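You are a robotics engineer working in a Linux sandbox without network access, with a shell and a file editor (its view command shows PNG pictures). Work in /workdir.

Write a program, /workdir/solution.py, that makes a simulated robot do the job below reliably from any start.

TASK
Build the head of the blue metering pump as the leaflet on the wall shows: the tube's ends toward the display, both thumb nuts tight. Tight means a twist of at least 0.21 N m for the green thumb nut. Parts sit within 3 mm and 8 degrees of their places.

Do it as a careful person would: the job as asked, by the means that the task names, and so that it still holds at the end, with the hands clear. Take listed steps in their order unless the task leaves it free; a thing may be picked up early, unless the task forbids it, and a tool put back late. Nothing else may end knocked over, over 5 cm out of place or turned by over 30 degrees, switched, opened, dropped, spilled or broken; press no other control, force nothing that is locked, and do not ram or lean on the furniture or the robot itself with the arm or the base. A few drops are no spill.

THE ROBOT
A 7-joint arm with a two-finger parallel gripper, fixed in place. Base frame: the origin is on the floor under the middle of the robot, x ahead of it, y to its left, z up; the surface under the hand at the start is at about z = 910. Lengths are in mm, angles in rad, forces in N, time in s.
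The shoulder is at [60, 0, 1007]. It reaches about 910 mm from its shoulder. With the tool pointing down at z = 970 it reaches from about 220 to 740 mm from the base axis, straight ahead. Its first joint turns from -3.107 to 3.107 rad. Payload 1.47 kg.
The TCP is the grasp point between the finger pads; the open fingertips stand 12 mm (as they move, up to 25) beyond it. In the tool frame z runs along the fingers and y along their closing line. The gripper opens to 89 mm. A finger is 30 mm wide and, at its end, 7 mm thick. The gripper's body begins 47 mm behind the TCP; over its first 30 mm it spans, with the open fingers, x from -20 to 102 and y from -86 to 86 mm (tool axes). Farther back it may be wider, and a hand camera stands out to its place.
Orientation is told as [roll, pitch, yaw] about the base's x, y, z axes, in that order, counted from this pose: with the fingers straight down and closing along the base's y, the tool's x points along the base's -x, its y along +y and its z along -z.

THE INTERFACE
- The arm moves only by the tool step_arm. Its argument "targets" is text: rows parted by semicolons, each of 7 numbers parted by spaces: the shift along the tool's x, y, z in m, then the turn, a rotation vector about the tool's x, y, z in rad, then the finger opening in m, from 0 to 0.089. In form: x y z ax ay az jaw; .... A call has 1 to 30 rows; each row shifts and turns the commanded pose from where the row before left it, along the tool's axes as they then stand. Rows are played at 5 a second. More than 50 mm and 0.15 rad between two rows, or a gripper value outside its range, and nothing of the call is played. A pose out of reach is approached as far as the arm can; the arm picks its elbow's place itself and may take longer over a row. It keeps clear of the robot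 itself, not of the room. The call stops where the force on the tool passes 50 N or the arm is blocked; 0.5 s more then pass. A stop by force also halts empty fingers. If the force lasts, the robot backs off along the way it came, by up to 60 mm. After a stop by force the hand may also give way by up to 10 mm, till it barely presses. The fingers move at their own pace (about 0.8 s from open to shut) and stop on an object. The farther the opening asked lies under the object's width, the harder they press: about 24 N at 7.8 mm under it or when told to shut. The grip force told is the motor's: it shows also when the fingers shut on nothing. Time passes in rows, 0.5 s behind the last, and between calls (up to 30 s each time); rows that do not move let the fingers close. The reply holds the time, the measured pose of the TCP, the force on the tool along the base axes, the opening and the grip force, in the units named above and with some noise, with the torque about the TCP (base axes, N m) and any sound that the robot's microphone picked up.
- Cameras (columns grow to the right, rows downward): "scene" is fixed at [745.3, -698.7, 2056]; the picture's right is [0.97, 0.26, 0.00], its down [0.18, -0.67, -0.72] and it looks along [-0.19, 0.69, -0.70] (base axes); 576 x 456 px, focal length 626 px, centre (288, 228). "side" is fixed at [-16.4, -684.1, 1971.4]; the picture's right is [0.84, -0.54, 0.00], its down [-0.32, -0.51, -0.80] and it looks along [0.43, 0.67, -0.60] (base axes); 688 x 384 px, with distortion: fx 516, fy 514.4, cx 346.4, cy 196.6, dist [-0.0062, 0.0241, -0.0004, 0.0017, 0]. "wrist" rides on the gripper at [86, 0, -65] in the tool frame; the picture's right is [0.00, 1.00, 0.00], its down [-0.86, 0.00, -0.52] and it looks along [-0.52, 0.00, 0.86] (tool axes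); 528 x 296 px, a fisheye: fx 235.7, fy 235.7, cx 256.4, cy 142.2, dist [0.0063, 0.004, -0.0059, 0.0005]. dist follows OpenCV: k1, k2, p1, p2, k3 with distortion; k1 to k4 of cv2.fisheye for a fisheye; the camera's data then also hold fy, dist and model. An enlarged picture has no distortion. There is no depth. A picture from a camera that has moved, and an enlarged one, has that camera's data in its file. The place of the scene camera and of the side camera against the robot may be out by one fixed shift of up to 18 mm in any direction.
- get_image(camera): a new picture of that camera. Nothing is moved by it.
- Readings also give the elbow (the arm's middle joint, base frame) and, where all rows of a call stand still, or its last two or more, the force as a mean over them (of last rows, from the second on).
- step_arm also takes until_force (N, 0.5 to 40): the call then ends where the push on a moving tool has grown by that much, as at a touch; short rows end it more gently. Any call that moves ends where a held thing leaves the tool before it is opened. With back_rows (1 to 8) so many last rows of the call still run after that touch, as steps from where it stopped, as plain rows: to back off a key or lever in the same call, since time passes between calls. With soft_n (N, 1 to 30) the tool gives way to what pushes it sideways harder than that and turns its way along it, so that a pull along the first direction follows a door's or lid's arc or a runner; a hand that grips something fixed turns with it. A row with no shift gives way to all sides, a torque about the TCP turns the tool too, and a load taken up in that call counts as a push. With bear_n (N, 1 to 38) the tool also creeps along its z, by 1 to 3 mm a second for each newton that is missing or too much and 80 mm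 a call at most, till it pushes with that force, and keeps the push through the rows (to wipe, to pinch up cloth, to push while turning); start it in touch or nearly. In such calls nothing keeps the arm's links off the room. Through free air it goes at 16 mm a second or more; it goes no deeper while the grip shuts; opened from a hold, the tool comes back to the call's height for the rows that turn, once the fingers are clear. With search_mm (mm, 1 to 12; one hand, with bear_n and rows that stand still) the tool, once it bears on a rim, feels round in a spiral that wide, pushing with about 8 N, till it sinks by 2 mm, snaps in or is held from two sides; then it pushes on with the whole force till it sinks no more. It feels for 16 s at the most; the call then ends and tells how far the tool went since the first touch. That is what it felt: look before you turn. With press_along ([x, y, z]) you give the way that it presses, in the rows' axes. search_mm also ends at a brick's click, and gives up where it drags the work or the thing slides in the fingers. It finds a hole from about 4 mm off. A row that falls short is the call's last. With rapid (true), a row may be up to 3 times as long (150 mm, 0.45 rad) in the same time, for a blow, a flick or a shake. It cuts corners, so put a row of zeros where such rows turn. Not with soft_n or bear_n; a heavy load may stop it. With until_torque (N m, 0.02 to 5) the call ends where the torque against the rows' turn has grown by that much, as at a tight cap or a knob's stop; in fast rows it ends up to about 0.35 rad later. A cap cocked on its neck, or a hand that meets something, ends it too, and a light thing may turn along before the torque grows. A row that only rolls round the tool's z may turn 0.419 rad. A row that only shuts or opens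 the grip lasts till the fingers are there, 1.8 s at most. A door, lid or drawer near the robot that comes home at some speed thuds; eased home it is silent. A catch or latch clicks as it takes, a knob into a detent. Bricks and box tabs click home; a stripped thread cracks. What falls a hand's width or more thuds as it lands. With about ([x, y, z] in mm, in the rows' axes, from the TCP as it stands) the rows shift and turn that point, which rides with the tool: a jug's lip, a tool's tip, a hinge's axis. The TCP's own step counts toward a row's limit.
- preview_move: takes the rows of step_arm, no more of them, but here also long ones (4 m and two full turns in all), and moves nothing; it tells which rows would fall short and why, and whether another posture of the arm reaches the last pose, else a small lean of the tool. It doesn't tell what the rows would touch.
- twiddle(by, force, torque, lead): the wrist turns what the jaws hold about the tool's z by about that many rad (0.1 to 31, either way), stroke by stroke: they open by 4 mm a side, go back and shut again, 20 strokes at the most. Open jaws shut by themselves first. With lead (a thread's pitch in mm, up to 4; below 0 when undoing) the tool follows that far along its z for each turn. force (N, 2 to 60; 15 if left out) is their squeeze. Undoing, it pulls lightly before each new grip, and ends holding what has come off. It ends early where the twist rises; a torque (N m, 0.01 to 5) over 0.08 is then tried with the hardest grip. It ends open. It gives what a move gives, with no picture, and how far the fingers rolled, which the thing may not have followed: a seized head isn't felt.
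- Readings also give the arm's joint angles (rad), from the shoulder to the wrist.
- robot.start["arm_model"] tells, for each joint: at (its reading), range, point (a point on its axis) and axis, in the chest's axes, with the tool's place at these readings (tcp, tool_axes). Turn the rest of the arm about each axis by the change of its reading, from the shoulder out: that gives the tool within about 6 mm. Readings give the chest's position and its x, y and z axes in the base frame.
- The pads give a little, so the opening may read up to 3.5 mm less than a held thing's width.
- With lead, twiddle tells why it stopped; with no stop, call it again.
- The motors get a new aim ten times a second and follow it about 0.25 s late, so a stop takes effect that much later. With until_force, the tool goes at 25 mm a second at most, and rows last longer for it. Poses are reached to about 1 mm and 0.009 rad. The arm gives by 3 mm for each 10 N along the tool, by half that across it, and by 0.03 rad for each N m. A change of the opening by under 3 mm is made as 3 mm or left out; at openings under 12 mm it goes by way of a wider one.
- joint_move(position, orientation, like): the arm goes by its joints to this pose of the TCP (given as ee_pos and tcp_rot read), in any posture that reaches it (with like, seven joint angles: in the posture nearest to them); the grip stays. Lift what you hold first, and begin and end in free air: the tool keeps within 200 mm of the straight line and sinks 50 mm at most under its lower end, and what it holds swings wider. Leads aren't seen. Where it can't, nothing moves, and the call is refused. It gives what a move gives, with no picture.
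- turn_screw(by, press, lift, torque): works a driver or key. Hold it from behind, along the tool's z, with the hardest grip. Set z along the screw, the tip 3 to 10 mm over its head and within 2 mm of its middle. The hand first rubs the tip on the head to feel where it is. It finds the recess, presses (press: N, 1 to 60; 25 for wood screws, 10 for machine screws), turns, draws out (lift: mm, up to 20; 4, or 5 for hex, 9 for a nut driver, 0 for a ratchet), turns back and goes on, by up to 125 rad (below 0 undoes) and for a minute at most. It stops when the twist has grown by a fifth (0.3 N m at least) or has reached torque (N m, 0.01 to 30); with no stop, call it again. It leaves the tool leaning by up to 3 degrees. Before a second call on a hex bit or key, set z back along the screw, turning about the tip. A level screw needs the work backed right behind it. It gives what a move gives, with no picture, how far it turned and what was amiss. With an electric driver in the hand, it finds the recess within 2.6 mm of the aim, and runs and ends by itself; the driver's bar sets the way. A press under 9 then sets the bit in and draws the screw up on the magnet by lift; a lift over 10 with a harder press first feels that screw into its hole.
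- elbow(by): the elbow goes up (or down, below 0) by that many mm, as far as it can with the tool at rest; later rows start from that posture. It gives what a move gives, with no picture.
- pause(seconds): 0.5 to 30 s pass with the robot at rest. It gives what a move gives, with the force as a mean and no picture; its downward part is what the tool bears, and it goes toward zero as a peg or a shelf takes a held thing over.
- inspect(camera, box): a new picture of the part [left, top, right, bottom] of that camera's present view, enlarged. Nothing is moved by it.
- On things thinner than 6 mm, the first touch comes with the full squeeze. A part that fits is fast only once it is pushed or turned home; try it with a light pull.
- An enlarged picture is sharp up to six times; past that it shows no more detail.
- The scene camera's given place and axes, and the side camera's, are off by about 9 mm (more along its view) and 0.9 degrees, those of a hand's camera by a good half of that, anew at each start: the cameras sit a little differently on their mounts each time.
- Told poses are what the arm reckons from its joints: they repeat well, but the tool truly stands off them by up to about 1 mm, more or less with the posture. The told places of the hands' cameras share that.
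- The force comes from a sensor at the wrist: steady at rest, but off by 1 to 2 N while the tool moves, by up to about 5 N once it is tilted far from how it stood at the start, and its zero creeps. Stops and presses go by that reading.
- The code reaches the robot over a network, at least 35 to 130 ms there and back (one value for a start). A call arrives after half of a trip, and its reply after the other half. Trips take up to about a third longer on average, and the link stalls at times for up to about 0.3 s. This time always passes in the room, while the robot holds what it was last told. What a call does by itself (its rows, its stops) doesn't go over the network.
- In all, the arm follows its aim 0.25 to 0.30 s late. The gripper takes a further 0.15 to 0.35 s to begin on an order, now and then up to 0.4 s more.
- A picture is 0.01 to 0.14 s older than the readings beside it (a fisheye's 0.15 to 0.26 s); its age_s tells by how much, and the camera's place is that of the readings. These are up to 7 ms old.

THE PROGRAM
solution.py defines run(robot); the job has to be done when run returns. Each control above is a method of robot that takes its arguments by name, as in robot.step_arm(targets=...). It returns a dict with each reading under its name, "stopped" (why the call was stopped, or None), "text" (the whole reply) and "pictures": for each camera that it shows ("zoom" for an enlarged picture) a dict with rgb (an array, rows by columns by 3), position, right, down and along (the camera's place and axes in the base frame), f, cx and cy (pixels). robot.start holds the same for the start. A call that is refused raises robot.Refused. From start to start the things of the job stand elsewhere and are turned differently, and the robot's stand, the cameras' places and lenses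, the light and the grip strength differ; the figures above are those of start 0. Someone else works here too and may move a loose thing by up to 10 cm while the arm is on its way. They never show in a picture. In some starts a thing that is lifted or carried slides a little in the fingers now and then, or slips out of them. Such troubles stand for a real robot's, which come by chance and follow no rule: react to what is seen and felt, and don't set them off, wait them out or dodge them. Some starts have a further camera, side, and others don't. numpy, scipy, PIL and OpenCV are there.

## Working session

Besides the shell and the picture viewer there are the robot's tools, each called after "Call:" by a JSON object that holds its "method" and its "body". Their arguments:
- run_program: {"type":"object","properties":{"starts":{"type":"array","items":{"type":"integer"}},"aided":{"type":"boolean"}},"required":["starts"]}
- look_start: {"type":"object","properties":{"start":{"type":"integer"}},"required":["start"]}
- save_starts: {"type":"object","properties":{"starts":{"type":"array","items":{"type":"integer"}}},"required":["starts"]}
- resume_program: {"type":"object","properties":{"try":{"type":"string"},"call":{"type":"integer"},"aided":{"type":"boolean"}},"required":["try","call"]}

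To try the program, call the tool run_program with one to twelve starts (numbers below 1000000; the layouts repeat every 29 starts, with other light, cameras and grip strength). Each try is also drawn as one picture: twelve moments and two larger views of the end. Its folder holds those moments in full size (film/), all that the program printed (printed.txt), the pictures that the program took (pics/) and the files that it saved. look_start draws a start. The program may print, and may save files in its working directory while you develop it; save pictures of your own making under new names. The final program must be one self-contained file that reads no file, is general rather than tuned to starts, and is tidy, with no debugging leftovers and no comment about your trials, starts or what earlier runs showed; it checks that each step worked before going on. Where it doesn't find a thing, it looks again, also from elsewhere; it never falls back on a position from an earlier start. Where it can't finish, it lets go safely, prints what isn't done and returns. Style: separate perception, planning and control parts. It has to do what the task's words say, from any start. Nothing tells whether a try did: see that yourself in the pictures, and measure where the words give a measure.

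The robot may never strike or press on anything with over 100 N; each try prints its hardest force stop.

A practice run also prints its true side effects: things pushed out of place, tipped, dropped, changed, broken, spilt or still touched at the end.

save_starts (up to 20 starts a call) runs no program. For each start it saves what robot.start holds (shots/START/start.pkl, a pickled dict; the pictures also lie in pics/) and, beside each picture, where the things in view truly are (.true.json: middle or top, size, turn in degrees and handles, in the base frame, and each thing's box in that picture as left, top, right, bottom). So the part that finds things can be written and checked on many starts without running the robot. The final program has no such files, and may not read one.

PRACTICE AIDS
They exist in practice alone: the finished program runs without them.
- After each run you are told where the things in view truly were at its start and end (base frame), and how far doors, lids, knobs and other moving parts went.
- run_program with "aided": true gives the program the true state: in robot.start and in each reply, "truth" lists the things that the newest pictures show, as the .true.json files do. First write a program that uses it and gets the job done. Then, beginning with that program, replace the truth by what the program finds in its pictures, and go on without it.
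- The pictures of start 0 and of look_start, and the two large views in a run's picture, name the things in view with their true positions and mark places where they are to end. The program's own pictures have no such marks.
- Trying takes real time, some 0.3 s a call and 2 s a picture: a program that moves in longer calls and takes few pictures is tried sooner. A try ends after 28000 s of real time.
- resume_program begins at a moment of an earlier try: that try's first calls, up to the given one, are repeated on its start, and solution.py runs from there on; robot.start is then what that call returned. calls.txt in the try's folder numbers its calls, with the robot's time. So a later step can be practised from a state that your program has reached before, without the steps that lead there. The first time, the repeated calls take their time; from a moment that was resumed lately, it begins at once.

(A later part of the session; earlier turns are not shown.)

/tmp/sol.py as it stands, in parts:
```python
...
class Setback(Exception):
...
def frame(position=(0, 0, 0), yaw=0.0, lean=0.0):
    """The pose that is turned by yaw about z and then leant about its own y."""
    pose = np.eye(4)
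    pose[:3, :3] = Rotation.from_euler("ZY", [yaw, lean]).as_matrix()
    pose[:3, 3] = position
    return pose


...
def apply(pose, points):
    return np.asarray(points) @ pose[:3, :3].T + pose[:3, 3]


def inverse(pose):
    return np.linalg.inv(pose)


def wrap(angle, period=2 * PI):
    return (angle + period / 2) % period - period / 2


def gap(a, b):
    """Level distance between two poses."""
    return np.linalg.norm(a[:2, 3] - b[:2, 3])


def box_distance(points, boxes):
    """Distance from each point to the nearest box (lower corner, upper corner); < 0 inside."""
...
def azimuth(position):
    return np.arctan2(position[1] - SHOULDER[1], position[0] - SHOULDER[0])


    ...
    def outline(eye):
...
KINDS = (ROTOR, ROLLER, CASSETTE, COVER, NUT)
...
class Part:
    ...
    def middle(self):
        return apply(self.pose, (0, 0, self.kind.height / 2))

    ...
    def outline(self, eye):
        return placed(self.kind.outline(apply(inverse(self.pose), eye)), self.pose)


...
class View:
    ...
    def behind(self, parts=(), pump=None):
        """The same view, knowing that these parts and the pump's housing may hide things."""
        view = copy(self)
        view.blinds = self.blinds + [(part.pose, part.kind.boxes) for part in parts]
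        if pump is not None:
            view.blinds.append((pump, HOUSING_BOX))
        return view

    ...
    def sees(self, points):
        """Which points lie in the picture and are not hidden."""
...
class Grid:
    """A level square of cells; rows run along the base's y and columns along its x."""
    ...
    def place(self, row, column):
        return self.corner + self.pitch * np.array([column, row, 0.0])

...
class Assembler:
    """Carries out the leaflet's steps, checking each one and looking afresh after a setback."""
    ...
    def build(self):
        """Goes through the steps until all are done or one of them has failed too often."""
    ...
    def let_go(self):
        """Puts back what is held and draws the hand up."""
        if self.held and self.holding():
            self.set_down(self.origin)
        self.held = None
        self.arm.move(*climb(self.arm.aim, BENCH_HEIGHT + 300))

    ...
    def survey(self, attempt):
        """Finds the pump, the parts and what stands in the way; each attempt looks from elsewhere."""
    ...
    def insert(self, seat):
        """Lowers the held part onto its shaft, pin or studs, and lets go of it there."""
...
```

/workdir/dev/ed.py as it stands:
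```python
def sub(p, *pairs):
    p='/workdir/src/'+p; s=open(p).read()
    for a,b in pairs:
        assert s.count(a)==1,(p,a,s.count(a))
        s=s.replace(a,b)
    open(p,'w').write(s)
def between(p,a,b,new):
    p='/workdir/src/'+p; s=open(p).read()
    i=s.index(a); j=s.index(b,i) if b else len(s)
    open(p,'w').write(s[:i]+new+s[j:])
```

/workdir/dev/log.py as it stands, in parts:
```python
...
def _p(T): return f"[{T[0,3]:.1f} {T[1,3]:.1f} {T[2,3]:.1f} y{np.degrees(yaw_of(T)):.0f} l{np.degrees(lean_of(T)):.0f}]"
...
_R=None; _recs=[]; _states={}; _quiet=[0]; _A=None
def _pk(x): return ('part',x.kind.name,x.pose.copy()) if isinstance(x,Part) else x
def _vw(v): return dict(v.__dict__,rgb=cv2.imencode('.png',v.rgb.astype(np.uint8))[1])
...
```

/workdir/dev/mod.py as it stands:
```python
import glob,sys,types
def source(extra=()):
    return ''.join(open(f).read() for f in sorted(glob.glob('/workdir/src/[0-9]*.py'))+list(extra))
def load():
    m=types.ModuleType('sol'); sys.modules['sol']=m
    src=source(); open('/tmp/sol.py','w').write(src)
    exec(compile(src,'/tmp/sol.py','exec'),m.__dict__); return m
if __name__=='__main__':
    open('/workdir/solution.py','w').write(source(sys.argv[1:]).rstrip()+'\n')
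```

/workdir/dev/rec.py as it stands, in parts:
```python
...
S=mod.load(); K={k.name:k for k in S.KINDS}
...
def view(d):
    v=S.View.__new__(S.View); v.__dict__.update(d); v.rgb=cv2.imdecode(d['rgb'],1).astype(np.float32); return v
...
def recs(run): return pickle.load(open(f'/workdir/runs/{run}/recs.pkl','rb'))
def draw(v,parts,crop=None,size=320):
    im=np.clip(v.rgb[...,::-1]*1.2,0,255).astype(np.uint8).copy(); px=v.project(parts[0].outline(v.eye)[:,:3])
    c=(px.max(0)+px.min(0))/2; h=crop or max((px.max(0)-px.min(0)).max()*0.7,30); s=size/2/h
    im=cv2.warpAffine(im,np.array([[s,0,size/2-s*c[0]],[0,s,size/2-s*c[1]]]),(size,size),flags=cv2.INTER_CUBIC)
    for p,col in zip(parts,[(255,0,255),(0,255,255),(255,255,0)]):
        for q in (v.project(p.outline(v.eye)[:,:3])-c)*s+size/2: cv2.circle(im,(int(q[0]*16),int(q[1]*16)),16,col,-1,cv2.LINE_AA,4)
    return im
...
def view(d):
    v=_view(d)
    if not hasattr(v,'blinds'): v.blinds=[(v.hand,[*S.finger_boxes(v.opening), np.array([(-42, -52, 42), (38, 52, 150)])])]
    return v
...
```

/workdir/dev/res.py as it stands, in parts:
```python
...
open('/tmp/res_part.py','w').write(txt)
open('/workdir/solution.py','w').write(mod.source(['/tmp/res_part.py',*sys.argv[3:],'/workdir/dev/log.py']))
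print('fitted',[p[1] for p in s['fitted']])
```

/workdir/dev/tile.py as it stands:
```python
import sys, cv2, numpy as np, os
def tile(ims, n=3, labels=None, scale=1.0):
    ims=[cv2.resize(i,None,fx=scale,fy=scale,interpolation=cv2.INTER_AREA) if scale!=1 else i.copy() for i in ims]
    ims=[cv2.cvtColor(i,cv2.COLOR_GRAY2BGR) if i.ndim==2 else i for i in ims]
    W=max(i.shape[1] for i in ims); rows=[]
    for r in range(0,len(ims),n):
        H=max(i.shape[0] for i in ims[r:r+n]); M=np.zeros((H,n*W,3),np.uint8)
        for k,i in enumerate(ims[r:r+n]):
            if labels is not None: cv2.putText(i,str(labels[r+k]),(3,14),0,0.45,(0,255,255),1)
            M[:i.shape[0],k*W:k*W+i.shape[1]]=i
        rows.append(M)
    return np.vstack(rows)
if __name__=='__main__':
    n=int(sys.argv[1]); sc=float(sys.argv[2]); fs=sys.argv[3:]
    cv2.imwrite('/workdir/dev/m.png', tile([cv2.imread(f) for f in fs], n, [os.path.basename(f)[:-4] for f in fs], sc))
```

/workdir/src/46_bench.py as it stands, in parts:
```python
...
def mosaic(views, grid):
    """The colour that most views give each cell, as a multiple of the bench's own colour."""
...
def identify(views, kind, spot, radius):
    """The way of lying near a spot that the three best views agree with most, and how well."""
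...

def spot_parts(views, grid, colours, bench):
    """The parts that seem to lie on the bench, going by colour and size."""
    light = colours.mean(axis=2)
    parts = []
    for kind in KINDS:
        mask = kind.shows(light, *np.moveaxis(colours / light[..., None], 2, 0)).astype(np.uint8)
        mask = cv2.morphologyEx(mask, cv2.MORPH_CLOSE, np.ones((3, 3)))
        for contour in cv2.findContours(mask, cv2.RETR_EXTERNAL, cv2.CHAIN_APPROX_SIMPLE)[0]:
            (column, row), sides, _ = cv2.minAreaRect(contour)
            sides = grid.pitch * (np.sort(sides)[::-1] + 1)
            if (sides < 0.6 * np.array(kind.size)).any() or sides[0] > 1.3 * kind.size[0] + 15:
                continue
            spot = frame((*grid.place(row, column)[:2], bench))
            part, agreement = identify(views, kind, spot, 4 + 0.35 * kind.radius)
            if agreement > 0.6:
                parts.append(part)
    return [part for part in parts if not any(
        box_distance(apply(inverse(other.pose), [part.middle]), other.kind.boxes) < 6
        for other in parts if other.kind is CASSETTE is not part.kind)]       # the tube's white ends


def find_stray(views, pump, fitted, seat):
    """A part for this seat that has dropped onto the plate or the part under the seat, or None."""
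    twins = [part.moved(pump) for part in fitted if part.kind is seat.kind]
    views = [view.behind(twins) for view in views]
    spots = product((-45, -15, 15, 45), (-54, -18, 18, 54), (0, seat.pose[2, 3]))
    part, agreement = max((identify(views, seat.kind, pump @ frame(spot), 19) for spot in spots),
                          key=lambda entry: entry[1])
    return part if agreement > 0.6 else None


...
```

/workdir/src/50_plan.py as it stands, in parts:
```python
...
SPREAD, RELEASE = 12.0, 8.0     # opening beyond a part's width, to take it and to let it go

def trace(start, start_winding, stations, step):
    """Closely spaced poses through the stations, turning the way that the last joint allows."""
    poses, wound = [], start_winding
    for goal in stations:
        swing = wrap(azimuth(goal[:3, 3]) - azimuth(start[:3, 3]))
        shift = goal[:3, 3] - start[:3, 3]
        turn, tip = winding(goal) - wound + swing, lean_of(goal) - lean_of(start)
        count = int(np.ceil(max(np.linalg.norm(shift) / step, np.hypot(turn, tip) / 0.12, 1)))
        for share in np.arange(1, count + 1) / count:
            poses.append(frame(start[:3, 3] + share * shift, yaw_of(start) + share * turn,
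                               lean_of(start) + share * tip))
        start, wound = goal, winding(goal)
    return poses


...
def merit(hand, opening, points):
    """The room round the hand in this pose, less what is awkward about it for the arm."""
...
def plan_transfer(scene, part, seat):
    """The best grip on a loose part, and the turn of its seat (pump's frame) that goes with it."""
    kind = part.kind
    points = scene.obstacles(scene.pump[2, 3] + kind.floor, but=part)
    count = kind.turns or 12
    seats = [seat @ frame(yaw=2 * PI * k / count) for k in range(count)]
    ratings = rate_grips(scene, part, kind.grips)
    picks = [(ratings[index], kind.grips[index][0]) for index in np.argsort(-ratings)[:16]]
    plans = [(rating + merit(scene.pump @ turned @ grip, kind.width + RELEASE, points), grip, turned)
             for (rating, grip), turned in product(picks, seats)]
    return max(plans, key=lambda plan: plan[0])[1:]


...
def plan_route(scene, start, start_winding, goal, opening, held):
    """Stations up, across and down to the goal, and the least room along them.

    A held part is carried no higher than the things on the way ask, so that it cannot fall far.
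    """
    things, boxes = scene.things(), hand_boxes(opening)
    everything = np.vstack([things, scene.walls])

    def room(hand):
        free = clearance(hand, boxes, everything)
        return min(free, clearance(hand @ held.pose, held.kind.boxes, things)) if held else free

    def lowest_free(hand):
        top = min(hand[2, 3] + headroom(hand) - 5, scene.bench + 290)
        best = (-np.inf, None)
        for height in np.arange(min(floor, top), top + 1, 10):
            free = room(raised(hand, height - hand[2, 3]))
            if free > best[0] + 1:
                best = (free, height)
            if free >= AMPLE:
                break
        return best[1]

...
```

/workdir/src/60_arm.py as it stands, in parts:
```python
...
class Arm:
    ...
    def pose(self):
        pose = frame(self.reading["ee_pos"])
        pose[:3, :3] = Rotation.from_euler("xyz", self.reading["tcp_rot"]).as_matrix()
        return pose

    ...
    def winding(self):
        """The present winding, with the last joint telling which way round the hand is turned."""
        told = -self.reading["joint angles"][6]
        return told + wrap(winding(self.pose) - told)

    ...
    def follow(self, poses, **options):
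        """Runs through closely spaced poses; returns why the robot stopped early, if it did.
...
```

```bash
cd /workdir/dev && cp -r ../src /tmp/src_v3 && cat > /tmp/p.py <<'EOF'
import sys; sys.path.insert(0,'/workdir/dev')
from ed import *
between('46_bench.py','def spot_parts','def find_stray','''def patches(mask, grid, kind):
    """(row, column) of the mask's patches that are of a kind's size; small ones may touch."""
    mask = cv2.morphologyEx(mask.astype(np.uint8), cv2.MORPH_CLOSE, np.ones((3, 3)))
    contours = cv2.findContours(mask, cv2.RETR_EXTERNAL, cv2.CHAIN_APPROX_SIMPLE)[0]
    if kind.drums:
        depth = ndimage.distance_transform_edt(cv2.drawContours(mask, contours, -1, 1, cv2.FILLED))
        depth = grid.pitch * ndimage.gaussian_filter(depth, 1.0)
        peaks = depth == ndimage.maximum_filter(depth, 9)
        return np.argwhere(peaks & (depth > 4.5) & (depth < kind.radius + 4))
    rectangles = [cv2.minAreaRect(contour) for contour in contours]
    sizes = [grid.pitch * (np.sort(sides)[::-1] + 1) for _, sides, _ in rectangles]
    return [middle[::-1] for (middle, _, _), size in zip(rectangles, sizes)
            if (size > 0.6 * np.array(kind.size)).all() and size[0] < 1.3 * kind.size[0] + 15]


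def spot_parts(views, grid, colours, bench):
    """The parts that seem to lie on the bench, going by colour, size and outline."""
    light = colours.mean(axis=2)
    parts = []
    for kind in sorted(KINDS, key=lambda kind: -kind.radius):
        mask = kind.shows(light, *np.moveaxis(colours / light[..., None], 2, 0))
        for row, column in patches(mask, grid, kind):
            spot = frame((*grid.place(row, column)[:2], bench))
            part, agreement = identify(views, kind, spot, 4 + 0.35 * kind.radius)
            apart = all(box_distance(apply(inverse(other.pose), [part.middle]), other.kind.boxes) > 4
                        for other in parts)
            if agreement > 0.6 and apart:
                parts.append(part)
    return parts


''')
sub('50_plan.py',
('''def trace(start''','''def turn_between(start, start_winding, goal):
    """The change of yaw from one pose to another, the way round that the last joint allows."""
    return winding(goal) - start_winding + wrap(azimuth(goal[:3, 3]) - azimuth(start[:3, 3]))


def trace(start'''),
('''    """Closely spaced poses through the stations, turning the way that the last joint allows."""''','''    """Closely spaced poses through the stations."""'''),
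("        swing = wrap(azimuth(goal[:3, 3]) - azimuth(start[:3, 3]))\n",""),
("turn, tip = winding(goal) - wound + swing, lean_of","turn, tip = turn_between(start, wound, goal), lean_of"),
('''    picks = [(ratings[index], kind.grips[index][0]) for index in np.argsort(-ratings)[:16]]
    plans = [(rating + merit(scene.pump @ turned @ grip, kind.width + RELEASE, points), grip, turned)
             for (rating, grip), turned in product(picks, seats)]
    return max(plans, key=lambda plan: plan[0])[1:]
''','''
    def rating(index, seat):
        start, goal = (pose @ kind.grips[index][0] for pose in (part.pose, scene.pump @ seat))
        return (ratings[index] + merit(goal, kind.width + RELEASE, points)
                - 2 * abs(turn_between(start, winding(start), goal)))

    index, seat = max(product(np.argsort(-ratings)[:16], seats), key=lambda plan: rating(*plan))
    return kind.grips[index][0], seat
'''),
('''    A held part is carried no higher than the things on the way ask, so that it cannot fall far.
''','''    A held part is carried no higher than the things on the way ask, so that it cannot fall far,
    and it is turned before it comes over the work.
'''),
('''    best = (-np.inf, None)
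    for inward in (0, 60, 120, 180):
        path = trace(start, start_winding, [goal], 20)
''','''    back = (start - goal)[:3, 3] * min(130 / (gap(start, goal) + 1e-6), 1)
    stations = [frame(back) @ goal, goal] if held else [goal]
    best = (-np.inf, None)
    for inward in (0, 60, 120, 180):
        path = trace(start, start_winding, stations, 20)
'''))
EOF
python3 /tmp/p.py
cat > t21.py <<'EOF'
from rec import *
import sys,collections
from multiprocessing import Pool
def job(a):
    run,i=a
    r=[r for r in recs(run) if r[1]=='survey'][i]
    views=[view(d).behind(pump=r[3]) for d in r[2]]; pump=r[3]; bench=pump[2,3]-68
    grid=S.Grid((*pump[:2,3],bench+18),440,2.0); colours=S.mosaic(views,grid)
    log=[]; f=S.identify
    def g(*a): o=f(*a); log.append(o); return o
    S.identify=g; t=time.time()
    parts=[p for p in S.spot_parts(views,grid,colours,bench) if S.gap(p.pose,pump)>65]; S.identify=f
    c=collections.Counter([p.kind.name for p in parts]+[p[1] for p in r[4]])
    ok=c=={'rotor':1,'roller':4,'cassette':1,'cover':1,'thumb nut':2}
    good=min([a for p,a in log if p in parts],default=1); bad=sorted([(round(a,2),p.kind.name[:3]) for p,a in log if p not in parts])[::-1]
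    return f"{run[:3]+run[9:]}#{r[0]} {'ok' if ok else dict(c)} n={len(log)} t={time.time()-t:.0f} good={good:.2f} bad={[(float(a),n) for a,n in bad[:2] if a>0.45]}", ok and (not bad or bad[0][0]<0.5) and good>0.7
jobs=[]
for run in sorted(r.split('/')[-2] for p in sys.argv[1:] for r in glob.glob(f'/workdir/runs/{p}*/recs.pkl')):
    n=len([r for r in recs(run) if r[1]=='survey']); jobs+=[(run,i) for i in range(min(n,6))]
cv2.setNumThreads(1)
with Pool(8) as p:
    out=p.map(job,jobs)
print(len(out),out[0][0])
for o,fine in out:
    if not fine: print(o)
EOF
nproc; OMP_NUM_THREADS=1 python3 t21.py 032 031 023
```

```text
2
96 0231#37 ok n=20 t=27 good=0.88 bad=[(0.47, 'rol')]
0231#322 {'thumb nut': 1, 'rotor': 1, 'roller': 4, 'cassette': 1, 'cover': 1} n=11 t=13 good=0.96 bad=[]
0231#367 ok n=10 t=11 good=0.94 bad=[(0.52, 'rol')]
02311#95 ok n=22 t=28 good=0.88 bad=[(0.92, 'rol'), (0.48, 'rol')]
02312#168 ok n=18 t=31 good=0.85 bad=[(0.52, 'rol'), (0.47, 'thu')]
02312#207 ok n=18 t=26 good=0.88 bad=[(0.59, 'rol'), (0.58, 'rol')]
02312#245 ok n=21 t=30 good=0.86 bad=[(0.6, 'rol'), (0.59, 'rol')]
02312#283 ok n=19 t=28 good=0.92 bad=[(0.52, 'rol'), (0.49, 'rol')]
0233#37 ok n=16 t=20 good=0.83 bad=[(0.53, 'rol'), (0.51, 'rol')]
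0233#220 ok n=7 t=11 good=1.00 bad=[(0.6, 'rol')]
0234#37 ok n=15 t=20 good=0.86 bad=[(0.56, 'rol')]
0235#37 ok n=18 t=23 good=0.84 bad=[(0.92, 'rol'), (0.92, 'rol')]
0236#38 ok n=13 t=17 good=0.87 bad=[(0.87, 'rol'), (0.57, 'rol')]
0236#214 {'thumb nut': 1, 'rotor': 1, 'roller': 4, 'cassette': 1, 'cover': 1} n=4 t=8 good=1.00 bad=[]
0236#270 {'rotor': 1, 'roller': 4, 'cassette': 1, 'cover': 1} n=2 t=2 good=1.00 bad=[(0.46, 'rol')]
0237#37 {'cover': 1, 'cassette': 1, 'rotor': 1, 'thumb nut': 2, 'roller': 5} n=16 t=22 good=0.65 bad=[]
0238#37 ok n=15 t=20 good=0.92 bad=[(0.55, 'rol'), (0.49, 'rol')]
0311#193 ok n=16 t=23 good=0.89 bad=[(0.5, 'rol'), (0.49, 'rol')]
0311#287 ok n=17 t=23 good=0.88 bad=[(0.55, 'rol')]
0313#37 ok n=12 t=17 good=0.84 bad=[(0.91, 'rol')]
0315#37 ok n=17 t=22 good=0.84 bad=[(0.92, 'rol'), (0.92, 'rol')]
0315#103 ok n=15 t=20 good=0.79 bad=[(0.92, 'rol'), (0.81, 'rol')]
0315#151 ok n=15 t=20 good=0.81 bad=[(0.95, 'rol'), (0.95, 'rol')]
0315#201 ok n=15 t=23 good=0.82 bad=[(0.97, 'rol'), (0.95, 'rol')]
0315#248 ok n=16 t=22 good=0.82 bad=[(0.92, 'rol'), (0.92, 'rol')]
0315#289 ok n=15 t=20 good=0.83 bad=[(0.97, 'rol'), (0.95, 'rol')]
0318#37 ok n=14 t=20 good=0.93 bad=[(0.95, 'rol'), (0.56, 'rol')]
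03214#100 ok n=12 t=17 good=0.75 bad=[(0.58, 'rol')]
03214#187 {'cover': 1, 'cassette': 1, 'thumb nut': 2, 'roller': 5, 'rotor': 1} n=12 t=18 good=0.60 bad=[]
03229#37 ok n=16 t=22 good=0.69 bad=[]
03229#81 ok n=14 t=21 good=0.71 bad=[(0.73, 'rol')]
03230#37 ok n=12 t=17 good=0.89 bad=[(0.51, 'rol')]
03231#37 ok n=13 t=14 good=0.87 bad=[(0.87, 'rol')]
03232#38 {'cover': 1, 'cassette': 1, 'rotor': 1, 'thumb nut': 2, 'roller': 5} n=12 t=18 good=0.62 bad=[(0.53, 'rol')]
03234#37 ok n=12 t=19 good=0.84 bad=[(0.84, 'rol'), (0.52, 'rol')]
03235#37 {'cover': 1, 'cassette': 1, 'rotor': 1, 'thumb nut': 2, 'roller': 5} n=20 t=24 good=0.69 bad=[]
03236#37 ok n=17 t=12 good=0.91 bad=[(0.57, 'rol')]
03237#37 ok n=14 t=21 good=0.92 bad=[(0.52, 'rol')]
03237#98 {'cover': 1, 'cassette': 1, 'thumb nut': 2, 'roller': 3, 'rotor': 1} n=13 t=11 good=0.93 bad=[(0.94, 'rol'), (0.5, 'rol')]
03237#144 ok n=14 t=22 good=0.88 bad=[(0.91, 'rol')]
03237#264 ok n=12 t=8 good=0.83 bad=[(0.52, 'rol')]
```

```bash
cd /workdir/dev && cat > t22.py <<'EOF'
from rec import *
ims=[]
for run,n in (('023_start7',37),('032_start14',187),('032_start32',38),('032_start35',37),('032_start29',37),('032_start29',81),('023_start12',245),('023_start3',220),('032_start14',100)):
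    r=[r for r in recs(run) if r[1]=='survey' and r[0]==n][0]
    views=[view(d).behind(pump=r[3]) for d in r[2]]; pump=r[3]; bench=pump[2,3]-68
    grid=S.Grid((*pump[:2,3],bench+18),440,2.0); colours=S.mosaic(views,grid)
    log=[]; f=S.identify
    def g(*a): o=f(*a); log.append(o); return o
    S.identify=g; S.spot_parts(views,grid,colours,bench); S.identify=f
    for p,a in log:
        if 0.585<a<0.76:
            print(run,n,p.kind.name,S.apply(S.inverse(pump),p.middle),round(np.degrees(p.tilt)),round(a,2))
            v=sorted(views,key=lambda v: np.linalg.norm(v.eye-p.middle)-2000*v.sees(p.solid).mean())[0]
            ims.append(draw(v,[p],size=200))
ims+=[ims[0]*0]*(-len(ims)%6)
cv2.imwrite('m.png',np.vstack([np.hstack(ims[i:i+6]) for i in range(0,len(ims),6)]))
EOF
python3 t22.py
```

```text
023_start7 37 roller [-74.47 225.62 -58.42] 90 0.65
032_start14 187 roller [-258.1    61.39  -58.41] 90 0.6
032_start32 38 roller [-256.77  -82.88  -58.45] 90 0.62
032_start35 37 roller [-44.35 270.35 -58.42] 90 0.69
032_start29 37 roller [-202.61 -141.1   -59.03] 0 0.69
032_start29 37 roller [-240.9   113.94  -58.97] 0 0.72
032_start29 81 roller [-203.3  -140.96  -59.03] 0 0.71
032_start29 81 roller [-241.11  113.64  -58.99] 0 0.73
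032_start29 81 roller [-241.11  113.64  -58.99] 0 0.73
023_start12 245 roller [-165.44 -256.63  -58.43] 90 0.6
023_start12 245 roller [-407.31  104.9   -58.49] 90 0.59
023_start3 220 roller [414.62 -49.12 -58.49] 90 0.6
032_start14 100 roller [-183.16 -140.15  -59.01] 0 0.75
```

View /workdir/dev/m.png

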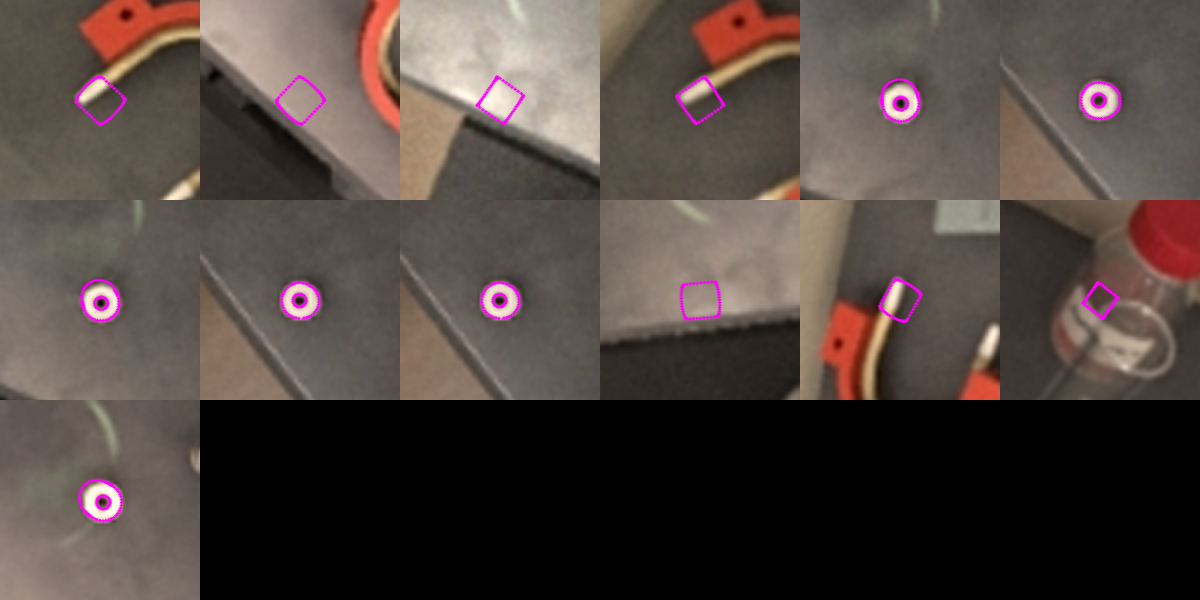

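```bash
cd /workdir/dev && cat > /tmp/p.py <<'EOF'
import sys; sys.path.insert(0,'/workdir/dev')
from ed import *
sub('46_bench.py',("            if agreement > 0.6 and apart:","            if agreement > (0.73 if part.toppled else 0.6) and apart:"))
EOF
python3 /tmp/p.py
cat > e9.py <<'EOF'

def run(robot):
    """drop a large part over the pump"""
    A=Assembler(robot)
    plan=_DROP
    real=Assembler.travel
    def travel(self,goal):
        if self.held and self.held.kind.name==plan[0] and not hasattr(self,'dropped'):
            self.dropped=True; arm=self.arm
            route,room=plan_route(self.scene,arm.aim,arm.winding,goal,arm.width,self.held)
            poses=trace(arm.aim,arm.winding,route,30.0)
            k=[i for i,p in enumerate(poses) if gap(p,goal)<=plan[1]+0.1][0]
            if plan[1]==0: k=len(poses)-1
            arm.follow(poses[:k+1]+[poses[k]]*2); print('DROP at',_p(arm.pose@self.held.pose),gap(arm.pose,goal))
            arm.grip(self.held.kind.width+20); self.held=None; self.let_go(); self.survey(1)
            _recs.append((_R.n,'fallen',[_vw(v) for v in self.overview],self.scene.pump,[_pk(p) for p in self.fitted]))
            raise KeyboardInterrupt
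        real(self,goal)
    Assembler.travel=travel
    try: A.build()
    except KeyboardInterrupt: pass
EOF
python3 - <<'EOF'
import pickle,glob
# a start is told apart by its first pose
for r in sorted(glob.glob('/workdir/runs/032_*')):
    print(r[-12:],open(r+'/joints.txt').readline()[:60])
EOF
ls -la /workdir/runs/032_start29 | head -20
```

```text
/032_start13 2 elbo [310.8, 78.1, 1271.8] [0.002, 0.0, 0.001] [0.798, -0.
/032_start14 3 step [396.1, 72.9, 1238.1] [0.002, 0.602, -2.929] [0.387, 
/032_start29 3 step [371.0, 140.4, 1238.3] [0.003, 0.6, -2.717] [0.094, -
/032_start30 3 step [303.8, 340.5, 1237.6] [0.0, 0.602, -2.19] [0.384, -0
/032_start31 3 step [194.7, 385.3, 1238.0] [0.004, 0.6, -1.907] [1.304, -
/032_start32 2 elbo [390.8, 23.2, 1226.1] [-0.002, -0.002, 0.0] [0.846, -
/032_start33 2 elbo [370.7, -127.2, 1235.5] [0.0, 0.0, 0.0] [-0.885, -0.3
/032_start34 3 step [393.4, 211.5, 1238.4] [0.002, 0.599, -2.574] [0.262,
/032_start35 3 step [390.0, 106.7, 1237.7] [0.005, 0.6, -2.826] [-0.037, 
/032_start36 3 step [395.4, 201.7, 1237.6] [-0.002, 0.602, -2.599] [0.456
/032_start37 3 step [338.5, 138.7, 1238.2] [0.002, 0.6, -2.674] [0.162, -
/032_start38 3 step [375.3, 68.2, 1238.9] [0.003, 0.602, -2.925] [0.068, 
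total 22880
drwxr-xr-x  4 agent agent     4096 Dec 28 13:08 .
drwxr-xr-x 75 agent agent     4096 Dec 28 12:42 ..
-rw-r--r--  1 agent agent     5183 Jan  1  1970 calls.txt
drwxr-xr-x  2 agent agent     4096 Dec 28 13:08 film
-rw-r--r--  1 agent agent  1270273 Jan  1  1970 film.png
-rw-r--r--  1 agent agent    22458 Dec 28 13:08 joints.txt
-rw-r--r--  1 agent agent     8464 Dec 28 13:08 log.txt
drwxr-xr-x  2 agent agent    12288 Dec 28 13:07 pics
-rw-r--r--  1 agent agent       63 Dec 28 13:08 printed.txt
-rw-r--r--  1 agent agent 17655708 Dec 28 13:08 recs.pkl
-rw-r--r--  1 agent agent    74281 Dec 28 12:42 solution.py
-rw-r--r--  1 agent agent  4339636 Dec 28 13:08 states.pkl
```

```bash
cd /workdir && ls shots | tr '\n' ' ' && python3 - <<'EOF'
import pickle
plans=[('rotor',0),('rotor',25),('rotor',50),('rotor',85),('cassette',0),('cassette',25),('cassette',50),('cassette',85),('cover',0),('cover',25),('cover',50),('cover',85)]
d={}
for k,p in zip((0,1,2,3,4,7,8,9,10,11,13,14),plans):
    s=pickle.load(open(f'shots/{k}/start.pkl','rb')); d[tuple(s['ee_pos'])]=p
print(len(d))
open('/tmp/e9b.py','w').write(f'\n_PL={d}\n'+open('dev/e9.py').read().replace('plan=_DROP',"plan=_PL[min(_PL,key=lambda k:np.linalg.norm(np.array(k)-robot.start['ee_pos']))]; print(plan)"))
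EOF
python3 dev/mod.py /tmp/e9b.py dev/log.py
```

```text
0 1 10 11 12 13 14 2 3 4 5 6 7 8 9 12
```

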